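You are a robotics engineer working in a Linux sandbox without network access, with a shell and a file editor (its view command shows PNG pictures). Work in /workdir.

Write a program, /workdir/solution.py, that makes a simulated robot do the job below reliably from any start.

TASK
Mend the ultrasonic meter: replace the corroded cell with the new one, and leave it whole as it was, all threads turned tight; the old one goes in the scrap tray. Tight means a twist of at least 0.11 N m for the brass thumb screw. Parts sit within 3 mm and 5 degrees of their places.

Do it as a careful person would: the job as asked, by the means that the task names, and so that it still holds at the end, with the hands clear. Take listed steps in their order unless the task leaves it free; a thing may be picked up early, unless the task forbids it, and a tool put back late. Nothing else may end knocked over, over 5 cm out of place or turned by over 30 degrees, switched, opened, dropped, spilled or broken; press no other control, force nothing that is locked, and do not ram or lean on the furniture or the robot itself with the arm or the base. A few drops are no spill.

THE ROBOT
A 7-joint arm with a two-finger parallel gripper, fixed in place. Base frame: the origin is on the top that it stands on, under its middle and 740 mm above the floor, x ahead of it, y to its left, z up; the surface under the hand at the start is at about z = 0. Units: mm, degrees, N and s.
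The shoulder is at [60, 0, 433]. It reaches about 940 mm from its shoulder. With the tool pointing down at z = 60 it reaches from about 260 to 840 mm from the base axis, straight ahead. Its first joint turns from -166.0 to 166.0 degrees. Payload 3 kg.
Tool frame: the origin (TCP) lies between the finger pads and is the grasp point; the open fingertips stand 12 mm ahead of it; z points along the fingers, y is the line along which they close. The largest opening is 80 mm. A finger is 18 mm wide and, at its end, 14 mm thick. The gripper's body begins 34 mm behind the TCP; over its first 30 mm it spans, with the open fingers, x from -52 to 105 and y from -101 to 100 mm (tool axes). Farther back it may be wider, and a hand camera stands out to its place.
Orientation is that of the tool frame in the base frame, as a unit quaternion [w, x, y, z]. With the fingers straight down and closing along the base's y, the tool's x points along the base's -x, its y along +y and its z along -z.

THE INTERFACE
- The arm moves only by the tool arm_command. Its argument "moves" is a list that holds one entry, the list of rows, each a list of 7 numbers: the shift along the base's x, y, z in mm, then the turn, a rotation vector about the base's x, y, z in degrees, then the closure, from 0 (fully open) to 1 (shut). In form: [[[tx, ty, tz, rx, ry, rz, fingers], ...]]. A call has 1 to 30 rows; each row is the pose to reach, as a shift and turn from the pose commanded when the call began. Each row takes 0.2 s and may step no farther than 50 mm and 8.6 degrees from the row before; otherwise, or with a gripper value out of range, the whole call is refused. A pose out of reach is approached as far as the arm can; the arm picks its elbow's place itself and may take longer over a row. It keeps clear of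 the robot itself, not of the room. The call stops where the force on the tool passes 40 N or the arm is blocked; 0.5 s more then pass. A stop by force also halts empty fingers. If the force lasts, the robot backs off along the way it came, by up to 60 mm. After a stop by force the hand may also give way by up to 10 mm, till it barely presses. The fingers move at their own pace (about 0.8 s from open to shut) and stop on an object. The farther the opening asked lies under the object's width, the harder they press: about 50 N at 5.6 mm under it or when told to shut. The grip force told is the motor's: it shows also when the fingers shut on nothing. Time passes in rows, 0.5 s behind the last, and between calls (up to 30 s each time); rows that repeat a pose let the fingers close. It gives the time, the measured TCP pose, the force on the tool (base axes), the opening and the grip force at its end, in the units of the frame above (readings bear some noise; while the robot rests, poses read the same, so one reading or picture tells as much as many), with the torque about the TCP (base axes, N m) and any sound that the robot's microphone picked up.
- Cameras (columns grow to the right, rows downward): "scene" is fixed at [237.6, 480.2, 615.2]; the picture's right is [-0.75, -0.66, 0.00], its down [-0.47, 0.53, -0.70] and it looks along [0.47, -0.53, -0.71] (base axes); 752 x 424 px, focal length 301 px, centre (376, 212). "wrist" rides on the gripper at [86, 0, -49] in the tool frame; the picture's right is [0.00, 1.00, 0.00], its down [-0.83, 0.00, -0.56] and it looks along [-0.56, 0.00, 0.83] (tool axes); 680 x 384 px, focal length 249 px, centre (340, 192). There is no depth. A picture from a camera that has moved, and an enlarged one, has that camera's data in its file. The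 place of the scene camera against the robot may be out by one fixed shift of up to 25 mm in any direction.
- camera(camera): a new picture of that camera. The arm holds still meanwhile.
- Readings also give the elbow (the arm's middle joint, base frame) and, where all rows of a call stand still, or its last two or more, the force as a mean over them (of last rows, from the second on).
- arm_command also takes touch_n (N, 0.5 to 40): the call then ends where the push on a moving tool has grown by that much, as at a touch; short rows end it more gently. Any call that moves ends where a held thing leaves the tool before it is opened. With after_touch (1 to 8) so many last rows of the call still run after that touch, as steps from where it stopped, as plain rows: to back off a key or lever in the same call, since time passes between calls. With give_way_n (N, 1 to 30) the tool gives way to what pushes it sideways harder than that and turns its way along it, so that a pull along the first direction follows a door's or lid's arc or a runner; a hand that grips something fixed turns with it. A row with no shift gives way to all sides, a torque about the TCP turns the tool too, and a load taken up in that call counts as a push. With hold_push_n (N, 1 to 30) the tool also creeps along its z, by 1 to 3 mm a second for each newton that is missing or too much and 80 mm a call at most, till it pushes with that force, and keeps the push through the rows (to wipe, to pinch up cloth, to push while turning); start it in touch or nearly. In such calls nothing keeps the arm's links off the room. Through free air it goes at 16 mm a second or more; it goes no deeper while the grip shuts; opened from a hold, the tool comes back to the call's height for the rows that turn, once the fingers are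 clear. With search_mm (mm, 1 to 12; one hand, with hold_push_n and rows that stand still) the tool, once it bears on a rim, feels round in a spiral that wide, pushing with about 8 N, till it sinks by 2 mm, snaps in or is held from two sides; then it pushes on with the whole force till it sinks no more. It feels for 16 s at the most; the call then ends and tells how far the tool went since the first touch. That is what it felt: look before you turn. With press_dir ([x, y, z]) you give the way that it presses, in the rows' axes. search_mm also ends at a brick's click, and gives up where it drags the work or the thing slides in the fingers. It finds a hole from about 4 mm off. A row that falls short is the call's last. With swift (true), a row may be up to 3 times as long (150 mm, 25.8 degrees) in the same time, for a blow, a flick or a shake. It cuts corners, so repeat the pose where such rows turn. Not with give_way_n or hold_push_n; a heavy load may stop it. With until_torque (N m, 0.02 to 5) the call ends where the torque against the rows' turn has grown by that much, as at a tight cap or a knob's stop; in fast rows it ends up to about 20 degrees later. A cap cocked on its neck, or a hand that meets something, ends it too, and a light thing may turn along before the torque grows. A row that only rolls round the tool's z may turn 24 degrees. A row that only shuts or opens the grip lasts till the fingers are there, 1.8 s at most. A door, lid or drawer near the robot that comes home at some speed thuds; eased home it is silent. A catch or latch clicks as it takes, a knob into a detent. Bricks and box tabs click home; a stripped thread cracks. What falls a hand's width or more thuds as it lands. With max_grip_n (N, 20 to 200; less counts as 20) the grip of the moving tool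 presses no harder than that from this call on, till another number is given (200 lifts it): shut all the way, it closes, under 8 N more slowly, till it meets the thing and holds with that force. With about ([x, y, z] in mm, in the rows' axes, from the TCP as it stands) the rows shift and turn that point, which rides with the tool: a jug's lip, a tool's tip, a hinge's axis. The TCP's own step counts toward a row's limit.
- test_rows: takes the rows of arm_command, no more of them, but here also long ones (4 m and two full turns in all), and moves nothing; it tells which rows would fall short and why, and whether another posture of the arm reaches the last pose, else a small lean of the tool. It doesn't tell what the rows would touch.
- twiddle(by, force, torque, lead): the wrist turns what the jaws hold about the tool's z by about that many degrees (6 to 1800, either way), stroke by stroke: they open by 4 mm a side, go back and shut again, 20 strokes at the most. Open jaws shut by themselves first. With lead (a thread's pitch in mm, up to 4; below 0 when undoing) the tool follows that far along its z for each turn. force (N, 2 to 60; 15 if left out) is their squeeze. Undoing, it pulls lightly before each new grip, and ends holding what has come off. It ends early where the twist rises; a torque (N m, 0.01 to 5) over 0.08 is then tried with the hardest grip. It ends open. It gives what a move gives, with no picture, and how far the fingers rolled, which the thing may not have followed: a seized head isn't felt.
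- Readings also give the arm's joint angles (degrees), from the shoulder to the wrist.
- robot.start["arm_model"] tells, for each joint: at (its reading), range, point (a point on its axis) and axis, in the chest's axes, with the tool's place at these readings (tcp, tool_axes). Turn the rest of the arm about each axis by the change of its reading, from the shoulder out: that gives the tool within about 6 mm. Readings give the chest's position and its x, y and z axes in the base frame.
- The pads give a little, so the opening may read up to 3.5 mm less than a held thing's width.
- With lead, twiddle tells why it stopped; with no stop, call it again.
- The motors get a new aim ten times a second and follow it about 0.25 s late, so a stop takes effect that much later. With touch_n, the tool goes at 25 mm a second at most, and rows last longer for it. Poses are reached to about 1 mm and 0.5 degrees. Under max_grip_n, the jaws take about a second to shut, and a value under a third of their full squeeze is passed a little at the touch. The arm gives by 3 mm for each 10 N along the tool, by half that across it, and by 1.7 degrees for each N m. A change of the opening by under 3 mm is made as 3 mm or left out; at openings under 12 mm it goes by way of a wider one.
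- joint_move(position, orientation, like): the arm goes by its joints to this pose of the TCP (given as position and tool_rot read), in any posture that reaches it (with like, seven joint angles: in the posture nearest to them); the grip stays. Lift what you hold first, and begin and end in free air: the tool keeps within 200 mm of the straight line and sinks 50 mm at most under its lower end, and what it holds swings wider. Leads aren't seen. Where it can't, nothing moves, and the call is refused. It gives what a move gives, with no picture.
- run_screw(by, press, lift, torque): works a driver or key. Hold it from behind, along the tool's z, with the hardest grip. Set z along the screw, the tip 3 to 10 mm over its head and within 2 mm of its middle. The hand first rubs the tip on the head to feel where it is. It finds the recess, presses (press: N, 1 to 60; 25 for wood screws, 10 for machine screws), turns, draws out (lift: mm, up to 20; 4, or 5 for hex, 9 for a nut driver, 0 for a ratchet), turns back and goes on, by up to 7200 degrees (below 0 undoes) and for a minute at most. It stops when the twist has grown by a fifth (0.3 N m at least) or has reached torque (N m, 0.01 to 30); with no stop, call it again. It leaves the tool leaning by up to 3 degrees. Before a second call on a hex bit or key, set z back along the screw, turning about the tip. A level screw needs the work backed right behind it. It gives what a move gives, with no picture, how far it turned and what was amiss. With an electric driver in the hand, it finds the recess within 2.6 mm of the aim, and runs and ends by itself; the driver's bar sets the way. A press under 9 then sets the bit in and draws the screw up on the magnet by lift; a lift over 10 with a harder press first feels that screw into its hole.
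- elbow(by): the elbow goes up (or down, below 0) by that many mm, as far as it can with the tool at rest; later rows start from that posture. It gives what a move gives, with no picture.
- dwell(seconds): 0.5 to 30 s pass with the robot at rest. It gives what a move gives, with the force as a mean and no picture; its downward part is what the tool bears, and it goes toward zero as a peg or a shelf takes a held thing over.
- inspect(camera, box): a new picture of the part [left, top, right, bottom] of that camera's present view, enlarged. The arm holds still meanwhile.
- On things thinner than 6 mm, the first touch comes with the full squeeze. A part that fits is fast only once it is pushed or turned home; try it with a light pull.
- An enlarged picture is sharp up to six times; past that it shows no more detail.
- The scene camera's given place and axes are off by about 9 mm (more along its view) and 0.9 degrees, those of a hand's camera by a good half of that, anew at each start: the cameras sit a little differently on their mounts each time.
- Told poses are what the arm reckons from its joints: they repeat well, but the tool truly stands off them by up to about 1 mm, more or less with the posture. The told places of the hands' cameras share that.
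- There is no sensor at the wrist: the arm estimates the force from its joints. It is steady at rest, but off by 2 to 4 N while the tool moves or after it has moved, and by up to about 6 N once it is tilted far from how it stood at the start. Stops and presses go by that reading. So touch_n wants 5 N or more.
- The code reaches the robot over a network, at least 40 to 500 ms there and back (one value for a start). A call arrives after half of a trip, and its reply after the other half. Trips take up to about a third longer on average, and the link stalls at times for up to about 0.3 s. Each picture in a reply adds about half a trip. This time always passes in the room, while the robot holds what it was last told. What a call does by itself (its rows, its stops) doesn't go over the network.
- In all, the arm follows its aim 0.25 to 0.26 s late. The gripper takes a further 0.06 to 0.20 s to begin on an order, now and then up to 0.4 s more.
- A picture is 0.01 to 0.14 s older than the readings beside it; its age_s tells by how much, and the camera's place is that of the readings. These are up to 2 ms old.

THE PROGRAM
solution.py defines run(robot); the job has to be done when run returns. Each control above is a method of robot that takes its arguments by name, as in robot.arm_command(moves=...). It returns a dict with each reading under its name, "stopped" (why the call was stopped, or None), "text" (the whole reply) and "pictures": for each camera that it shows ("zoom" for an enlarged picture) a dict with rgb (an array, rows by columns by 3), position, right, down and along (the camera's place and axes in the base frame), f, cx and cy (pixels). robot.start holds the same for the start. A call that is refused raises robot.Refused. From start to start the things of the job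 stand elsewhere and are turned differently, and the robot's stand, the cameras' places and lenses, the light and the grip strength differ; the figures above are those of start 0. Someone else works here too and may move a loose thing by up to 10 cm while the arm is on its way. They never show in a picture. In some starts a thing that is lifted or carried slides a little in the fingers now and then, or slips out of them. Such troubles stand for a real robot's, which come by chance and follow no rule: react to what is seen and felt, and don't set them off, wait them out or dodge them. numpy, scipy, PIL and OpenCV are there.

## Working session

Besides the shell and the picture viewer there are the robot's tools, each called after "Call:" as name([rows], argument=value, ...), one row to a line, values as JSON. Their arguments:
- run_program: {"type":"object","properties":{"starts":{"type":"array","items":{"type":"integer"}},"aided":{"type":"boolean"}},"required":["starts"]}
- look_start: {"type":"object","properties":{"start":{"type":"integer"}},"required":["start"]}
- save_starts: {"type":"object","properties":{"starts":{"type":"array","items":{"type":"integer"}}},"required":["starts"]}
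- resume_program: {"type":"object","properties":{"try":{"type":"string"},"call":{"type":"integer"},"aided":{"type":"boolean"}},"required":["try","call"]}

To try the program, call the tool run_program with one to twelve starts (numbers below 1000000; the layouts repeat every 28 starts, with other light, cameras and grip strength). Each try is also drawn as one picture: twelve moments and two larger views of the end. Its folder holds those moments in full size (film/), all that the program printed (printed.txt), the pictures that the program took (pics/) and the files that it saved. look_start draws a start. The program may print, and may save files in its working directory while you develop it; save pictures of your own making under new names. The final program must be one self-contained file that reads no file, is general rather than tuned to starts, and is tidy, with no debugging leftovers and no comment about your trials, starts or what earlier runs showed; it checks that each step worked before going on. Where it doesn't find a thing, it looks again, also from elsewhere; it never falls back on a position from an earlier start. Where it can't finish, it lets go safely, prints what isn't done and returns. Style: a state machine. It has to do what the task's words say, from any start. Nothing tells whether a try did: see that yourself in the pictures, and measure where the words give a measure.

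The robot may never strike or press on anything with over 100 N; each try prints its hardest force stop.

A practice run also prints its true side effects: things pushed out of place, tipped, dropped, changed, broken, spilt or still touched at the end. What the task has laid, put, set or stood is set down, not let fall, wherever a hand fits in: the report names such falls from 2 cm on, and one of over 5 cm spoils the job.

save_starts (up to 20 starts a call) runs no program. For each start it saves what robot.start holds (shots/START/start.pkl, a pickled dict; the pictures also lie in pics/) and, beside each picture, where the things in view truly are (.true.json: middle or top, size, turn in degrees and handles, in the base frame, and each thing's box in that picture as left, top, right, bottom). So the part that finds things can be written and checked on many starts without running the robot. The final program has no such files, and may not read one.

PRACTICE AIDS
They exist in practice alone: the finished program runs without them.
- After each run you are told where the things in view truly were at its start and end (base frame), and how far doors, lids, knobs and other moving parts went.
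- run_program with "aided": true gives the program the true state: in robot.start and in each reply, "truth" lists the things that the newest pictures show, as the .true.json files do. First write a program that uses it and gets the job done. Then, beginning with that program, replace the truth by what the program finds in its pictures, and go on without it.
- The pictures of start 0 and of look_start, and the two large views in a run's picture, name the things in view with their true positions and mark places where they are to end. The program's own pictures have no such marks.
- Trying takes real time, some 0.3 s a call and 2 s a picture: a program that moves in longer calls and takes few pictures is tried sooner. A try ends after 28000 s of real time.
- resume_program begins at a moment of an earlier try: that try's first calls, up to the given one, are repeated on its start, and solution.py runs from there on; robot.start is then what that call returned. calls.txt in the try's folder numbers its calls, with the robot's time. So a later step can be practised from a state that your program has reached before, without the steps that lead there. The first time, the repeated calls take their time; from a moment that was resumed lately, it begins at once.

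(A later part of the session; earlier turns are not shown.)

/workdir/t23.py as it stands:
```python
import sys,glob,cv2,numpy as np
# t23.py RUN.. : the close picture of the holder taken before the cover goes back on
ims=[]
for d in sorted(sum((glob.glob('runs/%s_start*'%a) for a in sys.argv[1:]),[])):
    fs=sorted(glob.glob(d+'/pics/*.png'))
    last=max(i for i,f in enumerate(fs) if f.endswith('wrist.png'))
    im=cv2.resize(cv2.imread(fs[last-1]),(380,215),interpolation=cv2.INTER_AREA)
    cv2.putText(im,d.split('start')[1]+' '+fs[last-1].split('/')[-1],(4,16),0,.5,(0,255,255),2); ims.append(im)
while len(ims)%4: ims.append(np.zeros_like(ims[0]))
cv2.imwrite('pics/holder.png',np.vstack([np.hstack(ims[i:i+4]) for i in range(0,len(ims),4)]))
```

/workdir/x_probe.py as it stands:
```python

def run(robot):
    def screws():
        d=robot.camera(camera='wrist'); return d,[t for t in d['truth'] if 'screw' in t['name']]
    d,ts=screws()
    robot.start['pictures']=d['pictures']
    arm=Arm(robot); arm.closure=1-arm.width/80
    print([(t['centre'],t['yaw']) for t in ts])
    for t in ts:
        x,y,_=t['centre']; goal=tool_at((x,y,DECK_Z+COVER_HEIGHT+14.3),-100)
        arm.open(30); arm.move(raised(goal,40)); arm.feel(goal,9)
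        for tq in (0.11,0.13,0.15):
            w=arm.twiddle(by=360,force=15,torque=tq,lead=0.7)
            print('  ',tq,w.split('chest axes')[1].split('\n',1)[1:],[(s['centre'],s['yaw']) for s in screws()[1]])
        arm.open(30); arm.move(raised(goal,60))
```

Call:
run_program(starts=[7060,7061,7062,7063,7064,7065,7066,7067,7068,7069,7070,7071])

```text
start 7060: the program ran to its end; ended at 581 s after 239 calls; force stops 0; side effects: none; picture: runs/131_start7060/film.png
truly, at the start (base frame, mm): white battery cover middle [458.0, 235.0, 92.0], turned -135.0 degrees; new cell middle [250.0, 278.0, 9.0], turned 114.0 degrees; brass thumb screw middle [489.0, 266.0, 97.0], turned -135.0 degrees; brass thumb screw middle [427.0, 204.0, 97.0], turned -135.0 degrees; scrap tray top [707.0, 311.0, 4.0], turned 45.0 degrees
truly, at the end (base frame, mm): white battery cover middle [458.0, 235.0, 92.0], turned -135.0 degrees; brass thumb screw middle [489.0, 266.0, 97.0], turned 15.0 degrees; brass thumb screw middle [427.0, 204.0, 97.0], turned 12.0 degrees; corroded cell middle [703.0, 314.0, 13.0], turned -136.0 degrees; scrap tray top [707.0, 311.0, 4.0], turned 45.0 degrees; scrap tray middle [707.0, 311.0, 15.0], turned -135.0 degrees; leaflet middle [703.0, 11.0, 133.0], turned -139.0 degrees

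start 7061: the program ran to its end; ended at 609 s after 237 calls; force stops 0; side effects: none; picture: runs/131_start7061/film.png
truly, at the start (base frame, mm): white battery cover middle [440.0, 292.0, 92.0], turned 180.0 degrees; new cell middle [250.0, 325.0, 11.0], turned -118.0 degrees; brass thumb screw middle [484.0, 292.0, 97.0], turned -180.0 degrees; brass thumb screw middle [396.0, 292.0, 97.0], turned -180.0 degrees; scrap tray top [670.0, 170.0, 4.0], turned 0.0 degrees
truly, at the end (base frame, mm): white battery cover middle [440.0, 291.0, 92.0], turned 180.0 degrees; brass thumb screw middle [484.0, 292.0, 97.0], turned -30.0 degrees; brass thumb screw middle [396.0, 292.0, 97.0], turned -31.0 degrees; corroded cell middle [668.0, 168.0, 13.0], turned -179.0 degrees; scrap tray top [670.0, 170.0, 4.0], turned 0.0 degrees; scrap tray middle [670.0, 170.0, 15.0], turned -180.0 degrees; leaflet middle [507.0, -43.0, 133.0], turned -177.0 degrees

start 7062: the program ran to its end; ended at 579 s after 239 calls; force stops 0; side effects: none; picture: runs/131_start7062/film.png
truly, at the start (base frame, mm): white battery cover middle [105.0, 588.0, 92.0], turned -135.0 degrees; new cell middle [4.0, 472.0, 13.0], turned 16.0 degrees; brass thumb screw middle [137.0, 619.0, 97.0], turned -135.0 degrees; brass thumb screw middle [74.0, 557.0, 97.0], turned -135.0 degrees; scrap tray top [354.0, 664.0, 4.0], turned 45.0 degrees; leaflet middle [409.0, 417.0, 133.0], turned -131.0 degrees; scrap tray middle [354.0, 664.0, 15.0], turned -135.0 degrees
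truly, at the end (base frame, mm): white battery cover middle [105.0, 588.0, 92.0], turned -135.0 degrees; brass thumb screw middle [137.0, 619.0, 97.0], turned 16.0 degrees; brass thumb screw middle [74.0, 557.0, 97.0], turned 12.0 degrees; corroded cell middle [353.0, 667.0, 13.0], turned -135.0 degrees; scrap tray top [354.0, 664.0, 4.0], turned 45.0 degrees; scrap tray middle [354.0, 664.0, 15.0], turned -135.0 degrees; leaflet middle [409.0, 417.0, 133.0], turned -131.0 degrees

start 7063: the program ran to its end; ended at 678 s after 278 calls; force stops 0; side effects: none; picture: runs/131_start7063/film.png
truly, at the start (base frame, mm): white battery cover middle [105.0, 588.0, 92.0], turned -135.0 degrees; new cell middle [111.0, 457.0, 9.0], turned -146.0 degrees; brass thumb screw middle [137.0, 619.0, 97.0], turned -135.0 degrees; brass thumb screw middle [74.0, 557.0, 97.0], turned -135.0 degrees; scrap tray top [354.0, 664.0, 4.0], turned 45.0 degrees; leaflet middle [232.0, 378.0, 133.0], turned -131.0 degrees; scrap tray middle [354.0, 664.0, 15.0], turned -135.0 degrees
truly, at the end (base frame, mm): white battery cover middle [105.0, 588.0, 92.0], turned -135.0 degrees; brass thumb screw middle [137.0, 619.0, 97.0], turned 24.0 degrees; brass thumb screw middle [74.0, 557.0, 97.0], turned 15.0 degrees; corroded cell middle [360.0, 666.0, 13.0], turned 135.0 degrees; scrap tray top [354.0, 664.0, 4.0], turned 45.0 degrees; leaflet middle [232.0, 378.0, 133.0], turned -131.0 degrees; scrap tray middle [354.0, 664.0, 15.0], turned -135.0 degrees

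start 7064: the program ran to its end; ended at 625 s after 238 calls; force stops 0; side effects: none; picture: runs/131_start7064/film.png
truly, at the start (base frame, mm): white battery cover middle [518.0, -104.0, 92.0], turned 135.0 degrees; new cell middle [369.0, -46.0, 9.0], turned -173.0 degrees; brass thumb screw middle [549.0, -136.0, 97.0], turned 135.0 degrees; brass thumb screw middle [487.0, -73.0, 97.0], turned 135.0 degrees; scrap tray top [594.0, -353.0, 4.0], turned -45.0 degrees; leaflet middle [330.0, -374.0, 133.0], turned 127.0 degrees; scrap tray middle [594.0, -353.0, 15.0], turned 135.0 degrees
truly, at the end (base frame, mm): white battery cover middle [518.0, -105.0, 92.0], turned 135.0 degrees; brass thumb screw middle [549.0, -136.0, 97.0], turned -73.0 degrees; brass thumb screw middle [487.0, -73.0, 97.0], turned -76.0 degrees; corroded cell middle [591.0, -353.0, 13.0], turned 136.0 degrees; scrap tray top [594.0, -353.0, 4.0], turned -45.0 degrees; leaflet middle [330.0, -374.0, 133.0], turned 127.0 degrees; scrap tray middle [594.0, -353.0, 15.0], turned 135.0 degrees

start 7065: the program ran to its end; ended at 565 s after 238 calls; force stops 0; side effects: none; picture: runs/131_start7065/film.png
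truly, at the start (base frame, mm): white battery cover middle [490.0, 292.0, 92.0], turned 180.0 degrees; new cell middle [310.0, 410.0, 9.0], turned -10.0 degrees; brass thumb screw middle [534.0, 292.0, 97.0], turned -180.0 degrees; brass thumb screw middle [446.0, 292.0, 97.0], turned -180.0 degrees; scrap tray top [720.0, 170.0, 4.0], turned 0.0 degrees
truly, at the end (base frame, mm): white battery cover middle [490.0, 292.0, 92.0], turned 180.0 degrees; brass thumb screw middle [534.0, 292.0, 97.0], turned -28.0 degrees; brass thumb screw middle [446.0, 292.0, 97.0], turned -22.0 degrees; corroded cell middle [718.0, 171.0, 13.0], turned -180.0 degrees; scrap tray top [720.0, 170.0, 4.0], turned 0.0 degrees; scrap tray middle [720.0, 170.0, 15.0], turned 180.0 degrees; leaflet middle [448.0, -46.0, 133.0], turned -177.0 degrees

start 7066: the program ran to its end; ended at 586 s after 235 calls; force stops 0; side effects: none; picture: runs/131_start7066/film.png
truly, at the start (base frame, mm): white battery cover middle [490.0, 342.0, 92.0], turned 180.0 degrees; new cell middle [331.0, 400.0, 9.0], turned -146.0 degrees; brass thumb screw middle [534.0, 342.0, 97.0], turned -180.0 degrees; brass thumb screw middle [446.0, 342.0, 97.0], turned -180.0 degrees; scrap tray top [720.0, 220.0, 4.0], turned 0.0 degrees; leaflet middle [616.0, 12.0, 133.0], turned 177.0 degrees; scrap tray middle [720.0, 220.0, 15.0], turned 180.0 degrees
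truly, at the end (base frame, mm): white battery cover middle [490.0, 342.0, 92.0], turned -180.0 degrees; brass thumb screw middle [534.0, 342.0, 97.0], turned -31.0 degrees; brass thumb screw middle [446.0, 342.0, 97.0], turned -31.0 degrees; corroded cell middle [719.0, 225.0, 13.0], turned 179.0 degrees; scrap tray top [720.0, 220.0, 4.0], turned 0.0 degrees; scrap tray middle [720.0, 220.0, 15.0], turned -180.0 degrees; leaflet middle [616.0, 12.0, 133.0], turned 177.0 degrees

start 7067: the program ran to its end; ended at 590 s after 234 calls; force stops 0; side effects: none; picture: runs/131_start7067/film.png
truly, at the start (base frame, mm): white battery cover middle [158.0, 490.0, 92.0], turned -90.0 degrees; new cell middle [184.0, 333.0, 12.0], turned -27.0 degrees; brass thumb screw middle [158.0, 534.0, 97.0], turned -90.0 degrees; brass thumb screw middle [158.0, 446.0, 97.0], turned -90.0 degrees; scrap tray top [280.0, 720.0, 4.0], turned 90.0 degrees; leaflet middle [476.0, 431.0, 133.0], turned -81.0 degrees
truly, at the end (base frame, mm): white battery cover middle [159.0, 490.0, 92.0], turned -90.0 degrees; brass thumb screw middle [158.0, 534.0, 97.0], turned 63.0 degrees; brass thumb screw middle [158.0, 446.0, 97.0], turned 57.0 degrees; corroded cell middle [276.0, 718.0, 13.0], turned -91.0 degrees; scrap tray top [280.0, 720.0, 4.0], turned 90.0 degrees; leaflet middle [476.0, 431.0, 133.0], turned -81.0 degrees; scrap tray middle [280.0, 720.0, 15.0], turned -90.0 degrees

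start 7068: the program ran to its end; ended at 540 s after 239 calls; force stops 0; side effects: none; picture: runs/131_start7068/film.png
truly, at the start (base frame, mm): white battery cover middle [588.0, -104.0, 92.0], turned 135.0 degrees; new cell middle [507.0, 23.0, 11.0], turned 6.0 degrees; brass thumb screw middle [619.0, -136.0, 97.0], turned 135.0 degrees; brass thumb screw middle [557.0, -73.0, 97.0], turned 135.0 degrees; scrap tray top [665.0, -353.0, 4.0], turned -45.0 degrees
truly, at the end (base frame, mm): white battery cover middle [589.0, -104.0, 92.0], turned 135.0 degrees; brass thumb screw middle [619.0, -136.0, 97.0], turned -71.0 degrees; brass thumb screw middle [557.0, -73.0, 97.0], turned -75.0 degrees; corroded cell middle [656.0, -361.0, 13.0], turned 135.0 degrees; scrap tray top [665.0, -353.0, 4.0], turned -45.0 degrees; scrap tray middle [665.0, -353.0, 15.0], turned 135.0 degrees; leaflet middle [441.0, -408.0, 133.0], turned 128.0 degrees

start 7069: the program ran to its end; ended at 600 s after 235 calls; force stops 0; side effects: none; picture: runs/131_start7069/film.png
truly, at the start (base frame, mm): white battery cover middle [458.0, 305.0, 92.0], turned -135.0 degrees; new cell middle [284.0, 197.0, 9.0], turned 94.0 degrees; brass thumb screw middle [489.0, 336.0, 97.0], turned -135.0 degrees; brass thumb screw middle [427.0, 274.0, 97.0], turned -135.0 degrees; scrap tray top [707.0, 382.0, 4.0], turned 45.0 degrees; leaflet middle [581.0, 24.0, 133.0], turned -127.0 degrees
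truly, at the end (base frame, mm): white battery cover middle [459.0, 305.0, 92.0], turned -135.0 degrees; brass thumb screw middle [489.0, 336.0, 97.0], turned 16.0 degrees; brass thumb screw middle [427.0, 274.0, 97.0], turned 18.0 degrees; corroded cell middle [706.0, 381.0, 13.0], turned -135.0 degrees; scrap tray top [707.0, 382.0, 4.0], turned 45.0 degrees; leaflet middle [581.0, 24.0, 133.0], turned -127.0 degrees; scrap tray middle [707.0, 382.0, 15.0], turned -135.0 degrees

start 7070: the program ran to its end; ended at 591 s after 236 calls; force stops 0; side effects: none; picture: runs/131_start7070/film.png
truly, at the start (base frame, mm): white battery cover middle [158.0, 490.0, 92.0], turned -90.0 degrees; new cell middle [64.0, 401.0, 9.0], turned 21.0 degrees; brass thumb screw middle [158.0, 534.0, 97.0], turned -90.0 degrees; brass thumb screw middle [158.0, 446.0, 97.0], turned -90.0 degrees; scrap tray top [280.0, 720.0, 4.0], turned 90.0 degrees
truly, at the end (base frame, mm): white battery cover middle [158.0, 490.0, 92.0], turned -90.0 degrees; brass thumb screw middle [158.0, 534.0, 97.0], turned 68.0 degrees; brass thumb screw middle [158.0, 446.0, 97.0], turned 50.0 degrees; corroded cell middle [281.0, 719.0, 13.0], turned -88.0 degrees; scrap tray top [280.0, 720.0, 4.0], turned 90.0 degrees; scrap tray middle [280.0, 720.0, 15.0], turned -90.0 degrees; leaflet middle [493.0, 520.0, 133.0], turned -96.0 degrees

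start 7071: the program ran to its end; ended at 541 s after 236 calls; force stops 0; side effects: none; picture: runs/131_start7071/film.png
truly, at the start (base frame, mm): white battery cover middle [211.0, 482.0, 92.0], turned -135.0 degrees; new cell middle [44.0, 313.0, 13.0], turned 43.0 degrees; brass thumb screw middle [242.0, 513.0, 97.0], turned -135.0 degrees; brass thumb screw middle [180.0, 451.0, 97.0], turned -135.0 degrees; scrap tray top [460.0, 559.0, 4.0], turned 45.0 degrees
truly, at the end (base frame, mm): white battery cover middle [211.0, 483.0, 92.0], turned -135.0 degrees; brass thumb screw middle [242.0, 513.0, 97.0], turned 17.0 degrees; brass thumb screw middle [180.0, 451.0, 97.0], turned 17.0 degrees; corroded cell middle [458.0, 558.0, 13.0], turned -134.0 degrees; scrap tray top [460.0, 559.0, 4.0], turned 45.0 degrees; scrap tray middle [460.0, 559.0, 15.0], turned -135.0 degrees; leaflet middle [411.0, 208.0, 133.0], turned -136.0 degrees
```

```bash
cd /workdir; cat runs/131_start*/printed.txt | head; python3 t23.py 131; awk '$1 ~ /^[0-9]+$/ && $1>100 && $4!="arm_command" {printf "%s:%s:%s ", $1, $2, substr($4,1,4)}' runs/131_start7063/calls.txt; python3 - <<'E'
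import glob,cv2,numpy as np
fs=sorted(glob.glob('runs/131_start7063/pics/*.png'))
sel=[f for f in fs if int(f.split('/')[-1][:3])>128][:20]
ims=[]
for f in sel:
    im=cv2.resize(cv2.imread(f),(340,192),interpolation=cv2.INTER_AREA); cv2.putText(im,f.split('/')[-1],(4,16),0,.5,(0,255,255),2); ims.append(im)
while len(ims)%5: ims.append(np.zeros_like(ims[0]))
cv2.imwrite('pics/s7063.png',np.vstack([np.hstack(ims[i:i+5]) for i in range(0,len(ims),5)]))
E
```

```text
101:233.4:insp 108:247.9:came 114:260.4:insp 116:263.9:came 119:278.5:insp 123:294.9:came 125:300.2:insp 132:315.4:insp 135:318.2:insp 138:321.2:insp 143:326.8:insp 145:330.4:came 148:343.2:insp 159:379.6:came 162:384.2:insp 168:396.9:insp 170:398.6:insp 172:400.0:insp 183:414.9:insp 185:418.0:came 188:429.3:insp 195:441.5:insp 198:446.3:insp 201:449.5:insp 206:455.1:insp 250:584.7:twid 273:668.0:twid 
```

View /workdir/pics/holder.png

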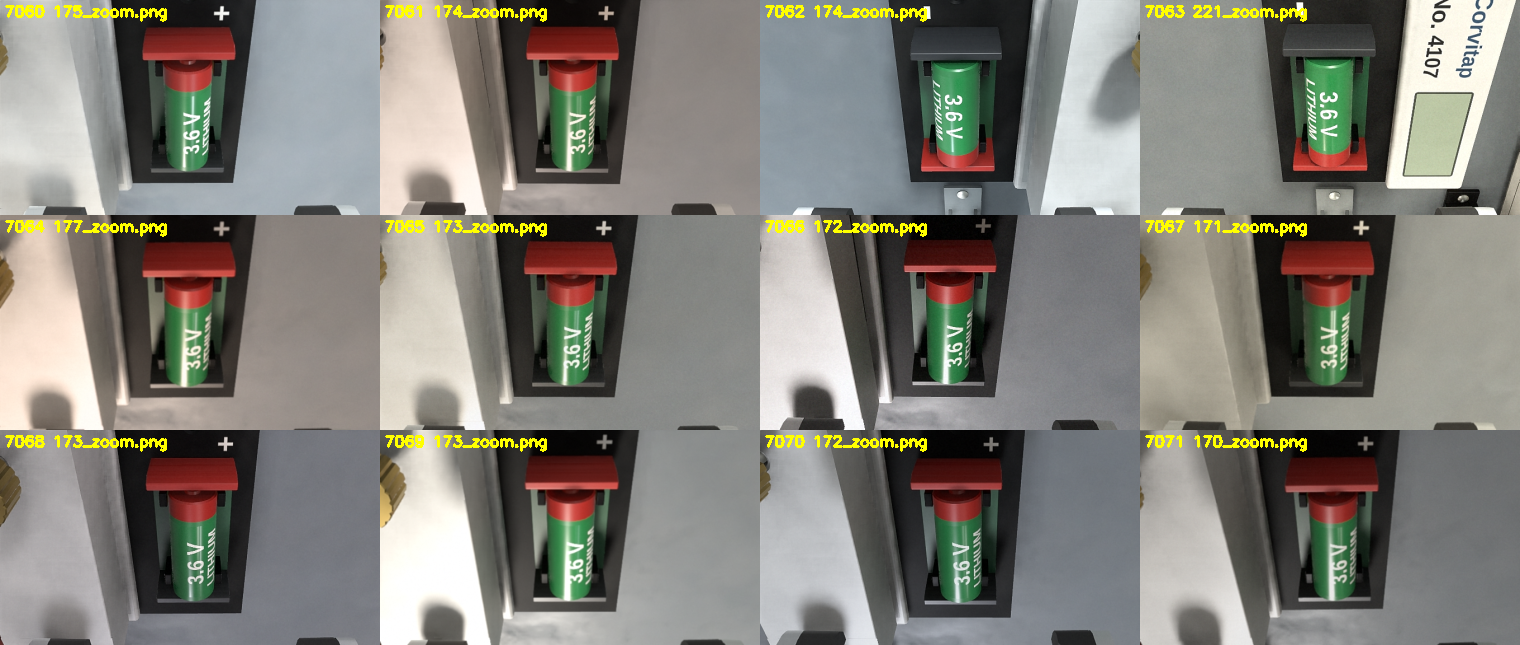

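View /workdir/pics/s7063.png

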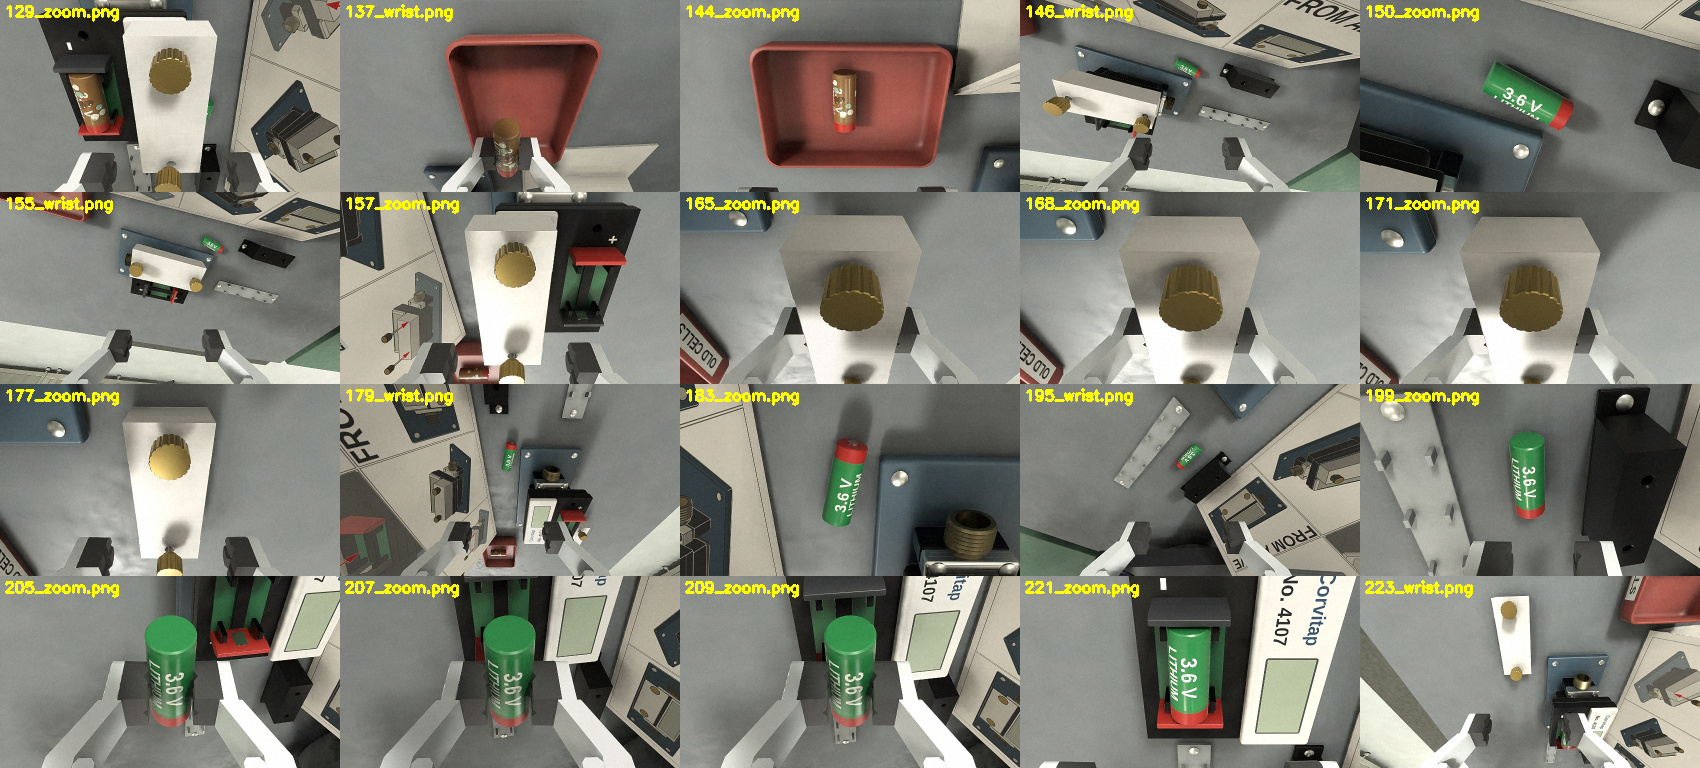

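```bash
cd /workdir && cat final.py x_probe.py > solution.py
```

```text
(no output)
```

Call:
resume_program(try="131_start7063", call=278, aided=true)

```text
start 7063: the program ran to its end; ended at 804 s after 22 calls; force stops 0; side effects: none; picture: runs/132_start7063/film.png
truly, at the start (base frame, mm): white battery cover middle [105.0, 588.0, 92.0], turned -135.0 degrees; new cell middle [111.0, 457.0, 9.0], turned -146.0 degrees; brass thumb screw middle [137.0, 619.0, 97.0], turned -135.0 degrees; brass thumb screw middle [74.0, 557.0, 97.0], turned -135.0 degrees; scrap tray top [354.0, 664.0, 4.0], turned 45.0 degrees; leaflet middle [232.0, 378.0, 133.0], turned -131.0 degrees; scrap tray middle [354.0, 664.0, 15.0], turned -135.0 degrees
truly, at the end (base frame, mm): white battery cover middle [105.0, 588.0, 92.0], turned -135.0 degrees; brass thumb screw middle [137.0, 619.0, 97.0], turned 24.0 degrees; brass thumb screw middle [74.0, 557.0, 97.0], turned 13.0 degrees; corroded cell middle [360.0, 666.0, 13.0], turned 135.0 degrees; scrap tray top [354.0, 664.0, 4.0], turned 45.0 degrees; leaflet middle [232.0, 378.0, 133.0], turned -131.0 degrees; scrap tray middle [354.0, 664.0, 15.0], turned -135.0 degrees
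[([137.0, 619.0, 97.0], 24.0), ([74.0, 557.0, 97.0], 15.0)]
   0.11 ['fingers rolled: 2.0\nstrokes: 2\nstopped: the twist at the wrist rose to the torque asked for'] [([137.0, 619.0, 97.0], 24.0), ([74.0, 557.0, 97.0], 15.0)]
   0.13 ['fingers rolled: 2.0\nstrokes: 2\nstopped: the twist at the wrist rose to the torque asked for'] [([137.0, 619.0, 97.0], 24.0), ([74.0, 557.0, 97.0], 15.0)]
   0.15 ['fingers rolled: 221.0\nstrokes: 4\nstopped: the twist at the wrist rose to the torque asked for'] [([137.0, 619.0, 97.0], 24.0), ([74.0, 557.0, 97.0], 15.0)]
   0.11 ['fingers rolled: 2.0\nstrokes: 2\nstopped: the twist at the wrist rose to the torque asked for'] [([137.0, 619.0, 97.0], 24.0), ([74.0, 557.0, 97.0], 15.0)]
   0.13 ['fingers rolled: 199.0\nstrokes: 4\nstopped: the twist at the wrist rose to the torque asked for'] [([137.0, 619.0, 97.0], 24.0), ([74.0, 557.0, 97.0], 13.0)]
   0.15 ['fingers rolled: 23.0\nstrokes: 2\nstopped: the twist at the wrist rose to the torque asked for'] [([137.0, 619.0, 97.0], 24.0), ([74.0, 557.0, 97.0], 13.0)]
```

Call:
resume_program(try="131_start7070", call=236, aided=true)

```text
start 7070: the program ran to its end; ended at 679 s after 21 calls; force stops 0; side effects: none; picture: runs/133_start7070/film.png
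truly, at the start (base frame, mm): white battery cover middle [158.0, 490.0, 92.0], turned -90.0 degrees; new cell middle [64.0, 401.0, 9.0], turned 21.0 degrees; brass thumb screw middle [158.0, 534.0, 97.0], turned -90.0 degrees; brass thumb screw middle [158.0, 446.0, 97.0], turned -90.0 degrees; scrap tray top [280.0, 720.0, 4.0], turned 90.0 degrees
truly, at the end (base frame, mm): white battery cover middle [158.0, 490.0, 92.0], turned -90.0 degrees; brass thumb screw middle [158.0, 534.0, 97.0], turned 68.0 degrees; brass thumb screw middle [158.0, 446.0, 97.0], turned 50.0 degrees; corroded cell middle [281.0, 719.0, 13.0], turned -88.0 degrees; scrap tray top [280.0, 720.0, 4.0], turned 90.0 degrees; scrap tray middle [280.0, 720.0, 15.0], turned -90.0 degrees; leaflet middle [493.0, 520.0, 133.0], turned -96.0 degrees
[([158.0, 534.0, 97.0], 68.0), ([158.0, 446.0, 97.0], 50.0)]
   0.11 ['fingers rolled: 2.0\nstrokes: 2\nstopped: the twist at the wrist rose to the torque asked for'] [([158.0, 534.0, 97.0], 68.0), ([158.0, 446.0, 97.0], 50.0)]
   0.13 ['fingers rolled: 2.0\nstrokes: 2\nstopped: the twist at the wrist rose to the torque asked for'] [([158.0, 534.0, 97.0], 68.0), ([158.0, 446.0, 97.0], 50.0)]
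   0.15 ['fingers rolled: 2.0\nstrokes: 2\nstopped: the twist at the wrist rose to the torque asked for'] [([158.0, 534.0, 97.0], 68.0), ([158.0, 446.0, 97.0], 50.0)]
   0.11 ['fingers rolled: 2.0\nstrokes: 2\nstopped: the twist at the wrist rose to the torque asked for'] [([158.0, 534.0, 97.0], 68.0), ([158.0, 446.0, 97.0], 51.0)]
   0.13 ['fingers rolled: 2.0\nstrokes: 2\nstopped: the twist at the wrist rose to the torque asked for'] [([158.0, 534.0, 97.0], 68.0), ([158.0, 446.0, 97.0], 50.0)]
   0.15 ['fingers rolled: 2.0\nstrokes: 2\nstopped: the twist at the wrist rose to the torque asked for'] [([158.0, 534.0, 97.0], 68.0), ([158.0, 446.0, 97.0], 50.0)]
```

```bash
cd /workdir && cp final.py solution.py && md5sum solution.py
```

```text
ae0d5321e6ed08a6933da0b9204d7783  solution.py
```

Call:
run_program(starts=[7072,7073,7074,7075,7076,7077,7078,7079,7080,7081,7082,7083])

```text
start 7072: the program ran to its end; ended at 591 s after 238 calls; force stops 0; side effects: none; picture: runs/134_start7072/film.png
truly, at the start (base frame, mm): white battery cover middle [490.0, 342.0, 92.0], turned 180.0 degrees; new cell middle [360.0, 445.0, 9.0], turned 6.0 degrees; brass thumb screw middle [534.0, 342.0, 97.0], turned -180.0 degrees; brass thumb screw middle [446.0, 342.0, 97.0], turned -180.0 degrees; scrap tray top [720.0, 220.0, 4.0], turned 0.0 degrees
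truly, at the end (base frame, mm): white battery cover middle [490.0, 341.0, 92.0], turned -180.0 degrees; brass thumb screw middle [534.0, 342.0, 97.0], turned -27.0 degrees; brass thumb screw middle [446.0, 342.0, 97.0], turned -29.0 degrees; corroded cell middle [719.0, 219.0, 13.0], turned -180.0 degrees; scrap tray top [720.0, 220.0, 4.0], turned 0.0 degrees; scrap tray middle [720.0, 220.0, 15.0], turned 180.0 degrees; leaflet middle [614.0, -19.0, 133.0], turned -179.0 degrees

start 7073: the program ran to its end; ended at 569 s after 237 calls; force stops 0; side effects: none; picture: runs/134_start7073/film.png
truly, at the start (base frame, mm): white battery cover middle [320.0, 402.0, 92.0], turned 45.0 degrees; new cell middle [386.0, 543.0, 9.0], turned 104.0 degrees; brass thumb screw middle [288.0, 371.0, 97.0], turned 45.0 degrees; brass thumb screw middle [351.0, 433.0, 97.0], turned 45.0 degrees; scrap tray top [371.0, 316.0, 4.0], turned 54.0 degrees; scrap tray middle [371.0, 316.0, 15.0], turned -126.0 degrees; leaflet middle [121.0, 619.0, 133.0], turned 42.0 degrees
truly, at the end (base frame, mm): white battery cover middle [320.0, 402.0, 92.0], turned 45.0 degrees; brass thumb screw middle [288.0, 371.0, 97.0], turned -161.0 degrees; brass thumb screw middle [351.0, 433.0, 97.0], turned -169.0 degrees; corroded cell middle [372.0, 313.0, 13.0], turned 100.0 degrees; scrap tray top [371.0, 316.0, 4.0], turned 54.0 degrees; scrap tray middle [371.0, 316.0, 15.0], turned -126.0 degrees; leaflet middle [121.0, 619.0, 133.0], turned 42.0 degrees

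start 7074: the program ran to its end; ended at 609 s after 234 calls; force stops 0; side effects: none; picture: runs/134_start7074/film.png
truly, at the start (base frame, mm): white battery cover middle [208.0, 440.0, 92.0], turned -90.0 degrees; new cell middle [340.0, 328.0, 9.0], turned -165.0 degrees; brass thumb screw middle [208.0, 484.0, 97.0], turned -90.0 degrees; brass thumb screw middle [208.0, 396.0, 97.0], turned -90.0 degrees; scrap tray top [330.0, 670.0, 4.0], turned 90.0 degrees
truly, at the end (base frame, mm): white battery cover middle [209.0, 440.0, 92.0], turned -90.0 degrees; brass thumb screw middle [208.0, 484.0, 97.0], turned 63.0 degrees; brass thumb screw middle [208.0, 396.0, 97.0], turned 61.0 degrees; corroded cell middle [335.0, 659.0, 13.0], turned -150.0 degrees; scrap tray top [330.0, 670.0, 4.0], turned 90.0 degrees; leaflet middle [495.0, 499.0, 133.0], turned -90.0 degrees; scrap tray middle [330.0, 670.0, 15.0], turned -90.0 degrees

start 7075: the program ran to its end; ended at 606 s after 237 calls; force stops 0; side effects: none; picture: runs/134_start7075/film.png
truly, at the start (base frame, mm): white battery cover middle [540.0, 342.0, 92.0], turned 180.0 degrees; new cell middle [467.0, 517.0, 9.0], turned -103.0 degrees; brass thumb screw middle [584.0, 342.0, 97.0], turned -180.0 degrees; brass thumb screw middle [496.0, 342.0, 97.0], turned -180.0 degrees; scrap tray top [770.0, 220.0, 4.0], turned 0.0 degrees; leaflet middle [433.0, 50.0, 133.0], turned 166.0 degrees
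truly, at the end (base frame, mm): white battery cover middle [540.0, 342.0, 92.0], turned 180.0 degrees; brass thumb screw middle [584.0, 342.0, 97.0], turned -27.0 degrees; brass thumb screw middle [496.0, 342.0, 97.0], turned -33.0 degrees; corroded cell middle [769.0, 218.0, 13.0], turned -179.0 degrees; scrap tray top [770.0, 220.0, 4.0], turned 0.0 degrees; leaflet middle [433.0, 50.0, 133.0], turned 166.0 degrees; scrap tray middle [770.0, 220.0, 15.0], turned -180.0 degrees

start 7076: the program ran to its end; ended at 579 s after 249 calls; force stops 0; side effects: none; picture: runs/134_start7076/film.png
truly, at the start (base frame, mm): white battery cover middle [540.0, 242.0, 92.0], turned 180.0 degrees; new cell middle [408.0, 41.0, 9.0], turned -4.0 degrees; brass thumb screw middle [584.0, 242.0, 97.0], turned -180.0 degrees; brass thumb screw middle [496.0, 242.0, 97.0], turned -180.0 degrees; scrap tray top [770.0, 120.0, 4.0], turned 0.0 degrees; scrap tray middle [770.0, 120.0, 15.0], turned 180.0 degrees
truly, at the end (base frame, mm): white battery cover middle [540.0, 241.0, 92.0], turned -180.0 degrees; brass thumb screw middle [584.0, 242.0, 97.0], turned -29.0 degrees; brass thumb screw middle [496.0, 242.0, 97.0], turned -29.0 degrees; corroded cell middle [769.0, 126.0, 13.0], turned -180.0 degrees; scrap tray top [770.0, 120.0, 4.0], turned 0.0 degrees; scrap tray middle [770.0, 120.0, 15.0], turned -180.0 degrees; leaflet middle [514.0, -116.0, 133.0], turned 177.0 degrees

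start 7077: the program ran to its end; ended at 550 s after 238 calls; force stops 0; side effects: none; picture: runs/134_start7077/film.png
truly, at the start (base frame, mm): white battery cover middle [540.0, 242.0, 92.0], turned 180.0 degrees; new cell middle [437.0, 338.0, 9.0], turned 164.0 degrees; brass thumb screw middle [584.0, 242.0, 97.0], turned -180.0 degrees; brass thumb screw middle [496.0, 242.0, 97.0], turned -180.0 degrees; scrap tray top [770.0, 120.0, 4.0], turned 0.0 degrees
truly, at the end (base frame, mm): white battery cover middle [541.0, 242.0, 92.0], turned -180.0 degrees; brass thumb screw middle [584.0, 242.0, 97.0], turned -26.0 degrees; brass thumb screw middle [496.0, 242.0, 97.0], turned -29.0 degrees; corroded cell middle [770.0, 124.0, 13.0], turned 151.0 degrees; scrap tray top [770.0, 120.0, 4.0], turned 0.0 degrees; leaflet middle [635.0, -67.0, 133.0], turned -176.0 degrees; scrap tray middle [770.0, 120.0, 15.0], turned -180.0 degrees

start 7078: the program ran to its end; ended at 569 s after 238 calls; force stops 0; side effects: none; picture: runs/134_start7078/film.png
truly, at the start (base frame, mm): white battery cover middle [342.0, -540.0, 92.0], turned 90.0 degrees; new cell middle [347.0, -392.0, 13.0], turned -92.0 degrees; brass thumb screw middle [342.0, -584.0, 97.0], turned 90.0 degrees; brass thumb screw middle [342.0, -496.0, 97.0], turned 90.0 degrees; scrap tray top [219.0, -770.0, 4.0], turned -90.0 degrees; leaflet middle [18.0, -486.0, 133.0], turned 90.0 degrees
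truly, at the end (base frame, mm): white battery cover middle [342.0, -540.0, 92.0], turned 90.0 degrees; brass thumb screw middle [342.0, -584.0, 97.0], turned -118.0 degrees; brass thumb screw middle [342.0, -496.0, 97.0], turned -121.0 degrees; corroded cell middle [222.0, -749.0, 13.0], turned 90.0 degrees; scrap tray top [219.0, -770.0, 4.0], turned -90.0 degrees; leaflet middle [18.0, -486.0, 133.0], turned 90.0 degrees; scrap tray middle [219.0, -770.0, 15.0], turned 90.0 degrees

start 7079: the program ran to its end; ended at 553 s after 235 calls; force stops 0; side effects: none; picture: runs/134_start7079/film.png
truly, at the start (base frame, mm): white battery cover middle [490.0, 342.0, 92.0], turned 180.0 degrees; new cell middle [290.0, 459.0, 9.0], turned -85.0 degrees; brass thumb screw middle [534.0, 342.0, 97.0], turned -180.0 degrees; brass thumb screw middle [446.0, 342.0, 97.0], turned -180.0 degrees; scrap tray top [556.0, 439.0, 4.0], turned -10.0 degrees; leaflet middle [393.0, 101.0, 133.0], turned -169.0 degrees
truly, at the end (base frame, mm): white battery cover middle [490.0, 342.0, 92.0], turned 180.0 degrees; brass thumb screw middle [534.0, 342.0, 97.0], turned -31.0 degrees; brass thumb screw middle [446.0, 342.0, 97.0], turned -33.0 degrees; corroded cell middle [551.0, 435.0, 13.0], turned -71.0 degrees; scrap tray top [556.0, 439.0, 4.0], turned -10.0 degrees; scrap tray middle [556.0, 439.0, 15.0], turned 170.0 degrees; leaflet middle [393.0, 101.0, 133.0], turned -169.0 degrees

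start 7080: the program ran to its end; ended at 551 s after 249 calls; force stops 0; side effects: none; picture: runs/134_start7080/film.png
truly, at the start (base frame, mm): white battery cover middle [246.0, 518.0, 92.0], turned -135.0 degrees; new cell middle [317.0, 670.0, 9.0], turned 46.0 degrees; brass thumb screw middle [277.0, 549.0, 97.0], turned -135.0 degrees; brass thumb screw middle [215.0, 486.0, 97.0], turned -135.0 degrees; scrap tray top [495.0, 594.0, 4.0], turned 45.0 degrees
truly, at the end (base frame, mm): white battery cover middle [247.0, 518.0, 92.0], turned -135.0 degrees; brass thumb screw middle [277.0, 549.0, 97.0], turned 20.0 degrees; brass thumb screw middle [215.0, 486.0, 97.0], turned 18.0 degrees; corroded cell middle [490.0, 597.0, 13.0], turned -134.0 degrees; scrap tray top [495.0, 594.0, 4.0], turned 45.0 degrees; leaflet middle [375.0, 227.0, 133.0], turned -138.0 degrees; scrap tray middle [495.0, 594.0, 15.0], turned -135.0 degrees

start 7081: the program ran to its end; ended at 562 s after 236 calls; force stops 0; side effects: none; picture: runs/134_start7081/film.png
truly, at the start (base frame, mm): white battery cover middle [540.0, 242.0, 92.0], turned 180.0 degrees; new cell middle [400.0, 177.0, 9.0], turned 46.0 degrees; brass thumb screw middle [584.0, 242.0, 97.0], turned -180.0 degrees; brass thumb screw middle [496.0, 242.0, 97.0], turned -180.0 degrees; scrap tray top [770.0, 120.0, 4.0], turned 0.0 degrees; leaflet middle [460.0, -15.0, 133.0], turned 178.0 degrees
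truly, at the end (base frame, mm): white battery cover middle [540.0, 241.0, 92.0], turned 180.0 degrees; brass thumb screw middle [584.0, 242.0, 97.0], turned -30.0 degrees; brass thumb screw middle [496.0, 242.0, 97.0], turned -30.0 degrees; corroded cell middle [770.0, 121.0, 13.0], turned -180.0 degrees; scrap tray top [770.0, 120.0, 4.0], turned 0.0 degrees; leaflet middle [460.0, -15.0, 133.0], turned 178.0 degrees; scrap tray middle [770.0, 120.0, 15.0], turned -180.0 degrees

start 7082: the program ran to its end; ended at 551 s after 238 calls; force stops 0; side effects: none; picture: runs/134_start7082/film.png
truly, at the start (base frame, mm): white battery cover middle [588.0, -175.0, 92.0], turned 135.0 degrees; new cell middle [419.0, 32.0, 11.0], turned -103.0 degrees; brass thumb screw middle [620.0, -206.0, 97.0], turned 135.0 degrees; brass thumb screw middle [557.0, -144.0, 97.0], turned 135.0 degrees; scrap tray top [665.0, -424.0, 4.0], turned -45.0 degrees; leaflet middle [311.0, -308.0, 133.0], turned 138.0 degrees
truly, at the end (base frame, mm): white battery cover middle [589.0, -175.0, 92.0], turned 135.0 degrees; brass thumb screw middle [620.0, -206.0, 97.0], turned -73.0 degrees; brass thumb screw middle [557.0, -144.0, 97.0], turned -75.0 degrees; corroded cell middle [664.0, -423.0, 13.0], turned 135.0 degrees; scrap tray top [665.0, -424.0, 4.0], turned -45.0 degrees; leaflet middle [311.0, -308.0, 133.0], turned 138.0 degrees; scrap tray middle [665.0, -424.0, 15.0], turned 135.0 degrees

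start 7083: the program ran to its end; ended at 625 s after 262 calls; force stops 0; side effects: none; picture: runs/134_start7083/film.png
truly, at the start (base frame, mm): white battery cover middle [540.0, 242.0, 92.0], turned 180.0 degrees; new cell middle [386.0, 216.0, 12.0], turned 95.0 degrees; brass thumb screw middle [584.0, 242.0, 97.0], turned -180.0 degrees; brass thumb screw middle [496.0, 242.0, 97.0], turned -180.0 degrees; scrap tray top [770.0, 120.0, 4.0], turned 0.0 degrees
truly, at the end (base frame, mm): white battery cover middle [541.0, 242.0, 92.0], turned -180.0 degrees; brass thumb screw middle [584.0, 242.0, 97.0], turned -27.0 degrees; brass thumb screw middle [496.0, 242.0, 97.0], turned -30.0 degrees; corroded cell middle [771.0, 126.0, 13.0], turned 151.0 degrees; scrap tray top [770.0, 120.0, 4.0], turned 0.0 degrees; leaflet middle [590.0, -79.0, 133.0], turned -174.0 degrees; scrap tray middle [770.0, 120.0, 15.0], turned 180.0 degrees
```

```bash
cd /workdir; cat runs/134_start*/printed.txt | head; python3 t23.py 134; python3 - <<'E'
import glob,cv2,numpy as np
rows=[]
for d,lo,n in (('130_start7048',143,6),('130_start7056',143,6),('134_start7076',143,6),('134_start7080',128,6),('134_start7083',128,12)):
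    fs=sorted(glob.glob('runs/%s/pics/*.png'%d)); print(d,[f.split('/')[-1][:5] for f in fs if int(f.split('/')[-1][:3])>100])
    ims=[]
    for f in [f for f in fs if int(f.split('/')[-1][:3])>lo][:n]:
        im=cv2.resize(cv2.imread(f),(290,164),interpolation=cv2.INTER_AREA); cv2.putText(im,d[-4:]+' '+f.split('/')[-1][:-4],(4,16),0,.5,(0,255,255),2); ims.append(im)
    rows+=[np.hstack(ims[i:i+6]) for i in range(0,n,6)]
cv2.imwrite('pics/extra.png',np.vstack(rows))
E
for s in 130_start7048 130_start7056 134_start7076 134_start7080 134_start7083; do echo == $s; awk '$1 ~ /^[0-9]+$/ && $1>100 && $1<175 {printf "%s:%s%s ", $1, $2, ($4=="arm_command"?"":":"substr($4,1,4))}' runs/$s/calls.txt; echo; done
```

```text
130_start7048 ['107_z', '114_z', '117_z', '121_z', '124_z', '129_z', '138_w', '144_z', '146_w', '150_z', '163_w', '166_z', '173_z', '175_z', '177_z', '189_z', '191_w', '194_z', '200_z', '203_z', '207_z', '210_z', '215_z']
130_start7056 ['106_z', '113_z', '117_z', '120_z', '123_z', '128_z', '137_w', '143_z', '146_w', '149_z', '159_w', '162_z', '169_z', '171_z', '173_z', '185_z', '187_w', '190_z', '196_z', '199_z', '203_z', '206_z', '211_z']
134_start7076 ['105_z', '112_z', '116_z', '119_z', '122_z', '127_z', '136_w', '142_z', '144_w', '148_z', '158_w', '162_z', '169_z', '171_z', '173_z', '185_z', '187_w', '189_z', '196_z', '199_z', '202_z', '206_z', '211_z']
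134_start7080 ['103_z', '110_z', '114_z', '117_z', '120_z', '125_z', '134_w', '140_z', '142_w', '146_z', '156_w', '160_z', '168_z', '170_z', '172_z', '184_z', '186_w', '189_z', '195_z', '198_z', '202_z', '205_z', '210_z']
134_start7083 ['105_z', '112_z', '116_z', '119_z', '122_z', '127_z', '136_w', '142_z', '144_w', '148_z', '158_w', '161_z', '173_w', '176_z', '183_z', '185_z', '187_z', '198_z', '201_w', '203_z', '209_z', '213_z', '216_z', '219_z', '224_z']
== 130_start7048
101:231.2 102:231.5:insp 103:235.1 104:236.8 105:239.1 106:240.2 107:242.5 108:248.5 109:248.7:came 110:250.6 111:253.5 112:255.1 113:256.6 114:257.9 115:258.1:insp 116:261.5 117:261.7:came 118:266.4 119:270.2 120:270.4:insp 121:275.0 122:277.5 123:279.1 124:280.9 125:288.2 126:289.9 127:292.0 128:293.1 129:294.2 130:296.1 131:296.3:came 132:298.3 133:302.0 134:302.2:insp 135:304.5 136:307.1 137:308.4 138:310.1 139:314.4 140:314.6:insp 141:316.4 142:316.7:insp 143:317.9 144:318.2:insp 145:319.4 146:322.3 147:323.4 148:325.1 149:326.2 150:327.3 151:328.4 152:330.7 153:332.0 154:333.3 155:333.6:insp 156:341.1 157:341.3:came 158:345.4 159:345.6:insp 160:349.4 161:351.3 162:353.1 163:355.1 164:356.4 165:356.6:insp 166:358.1 167:362.0 168:362.2:insp 169:363.6 170:364.7 171:365.0:insp 172:366.2 173:368.1 174:368.3:insp 
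== 130_start7056
101:224.2 102:224.3:insp 103:225.7 104:227.4 105:229.8 106:230.8 107:233.1 108:238.9 109:239.0:came 110:240.7 111:243.6 112:245.1 113:246.5 114:247.5 115:247.6:insp 116:251.6 117:251.7:came 118:253.8 119:257.5 120:257.6:insp 121:259.6 122:261.8 123:262.8 124:264.5 125:267.4 126:268.4 127:270.0 128:271.8 129:271.9:came 130:273.7 131:275.9 132:276.0:insp 133:278.0 134:280.4 135:281.6 136:283.2 137:286.7 138:286.9:insp 139:288.6 140:288.7:insp 141:289.8 142:289.9:insp 143:291.0 144:293.8 145:294.9 146:296.4 147:297.4 148:298.6 149:299.6 150:301.9 151:303.1 152:304.7 153:304.8:insp 154:307.5 155:307.6:came 156:313.9 157:314.0:insp 158:316.9 159:318.8 160:320.6 161:322.4 162:323.6 163:323.7:insp 164:325.1 165:328.9 166:329.0:insp 167:330.4 168:331.4 169:331.5:insp 170:332.7 171:334.5 172:334.6:insp 173:335.8 174:337.6 
== 134_start7076
101:220.9 102:221.2:insp 103:222.4 104:224.0 105:226.2 106:227.2 107:229.5 108:235.4 109:235.4:came 110:237.1 111:239.8 112:240.8 113:242.2 114:243.3 115:243.4:insp 116:246.7 117:246.8:came 118:253.6 119:257.2 120:257.3:insp 121:263.6 122:265.8 123:267.2 124:268.8 125:274.2 126:275.3 127:276.9 128:278.7 129:278.8:came 130:282.2 131:284.6 132:284.8:insp 133:288.2 134:290.6 135:291.7 136:293.3 137:298.2 138:298.5:insp 139:303.1 140:303.2:insp 141:304.2 142:304.3:insp 143:309.4 144:312.4 145:313.3 146:314.3 147:315.3 148:316.4 149:317.8 150:320.0 151:321.2 152:322.5 153:322.6:insp 154:325.4 155:325.4:came 156:330.0 157:330.1:insp 158:331.6 159:333.3 160:334.8 161:336.6 162:337.7 163:337.8:insp 164:341.2 165:344.9 166:345.0:insp 167:346.3 168:347.3 169:347.4:insp 170:348.5 171:350.2 172:350.3:insp 173:351.4 174:353.2 
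== 134_start7080
101:220.4 102:222.0 103:224.1 104:225.1 105:227.3 106:233.2 107:233.2:came 108:234.9 109:237.6 110:238.6 111:239.9 112:241.1 113:241.2:insp 114:243.4 115:243.4:came 116:245.7 117:247.5 118:247.6:insp 119:249.9 120:252.3 121:253.5 122:255.0 123:257.2 124:258.3 125:259.9 126:261.7 127:261.7:came 128:263.1 129:268.1 130:269.2 131:269.3:insp 132:271.3 133:273.5 134:274.6 135:276.2 136:282.0 137:284.0 138:284.0:insp 139:285.5 140:285.5:insp 141:286.6 142:286.6:insp 143:287.7 144:290.4 145:291.4 146:292.3 147:293.3 148:294.4 149:295.4 150:297.6 151:298.7 152:299.9 153:299.9:insp 154:302.8 155:302.9:came 156:308.0 157:308.1:insp 158:309.6 159:311.5 160:313.2 161:314.9 162:316.1 163:316.1:insp 164:320.0 165:323.8 166:323.8:insp 167:325.1 168:326.1 169:326.1:insp 170:329.3 171:331.1 172:331.1:insp 173:334.5 174:336.3 
== 134_start7083
101:224.2 102:224.3:insp 103:225.6 104:227.3 105:229.5 106:230.5 107:232.7 108:238.2 109:238.3:came 110:240.0 111:242.8 112:244.4 113:245.8 114:247.0 115:247.1:insp 116:250.4 117:250.5:came 118:253.0 119:257.2 120:257.3:insp 121:260.1 122:262.4 123:263.4 124:265.0 125:266.1 126:267.1 127:268.7 128:270.5 129:270.6:came 130:276.5 131:280.1 132:280.2:insp 133:285.4 134:287.8 135:289.4 136:291.0 137:297.5 138:299.3 139:300.3 140:301.3 141:303.1 142:303.1:came 143:305.0 144:308.6 145:308.7:insp 146:311.0 147:313.4 148:314.6 149:316.2 150:320.3 151:320.4:insp 152:322.1 153:322.2:insp 154:323.3 155:323.4:insp 156:324.4 157:327.2 158:328.2 159:329.2 160:330.2 161:331.2 162:332.2 163:334.4 164:335.6 165:337.0 166:337.1:insp 167:339.9 168:339.9:came 169:345.5 170:345.6:insp 171:347.1 172:348.9 173:350.5 174:352.3 
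```

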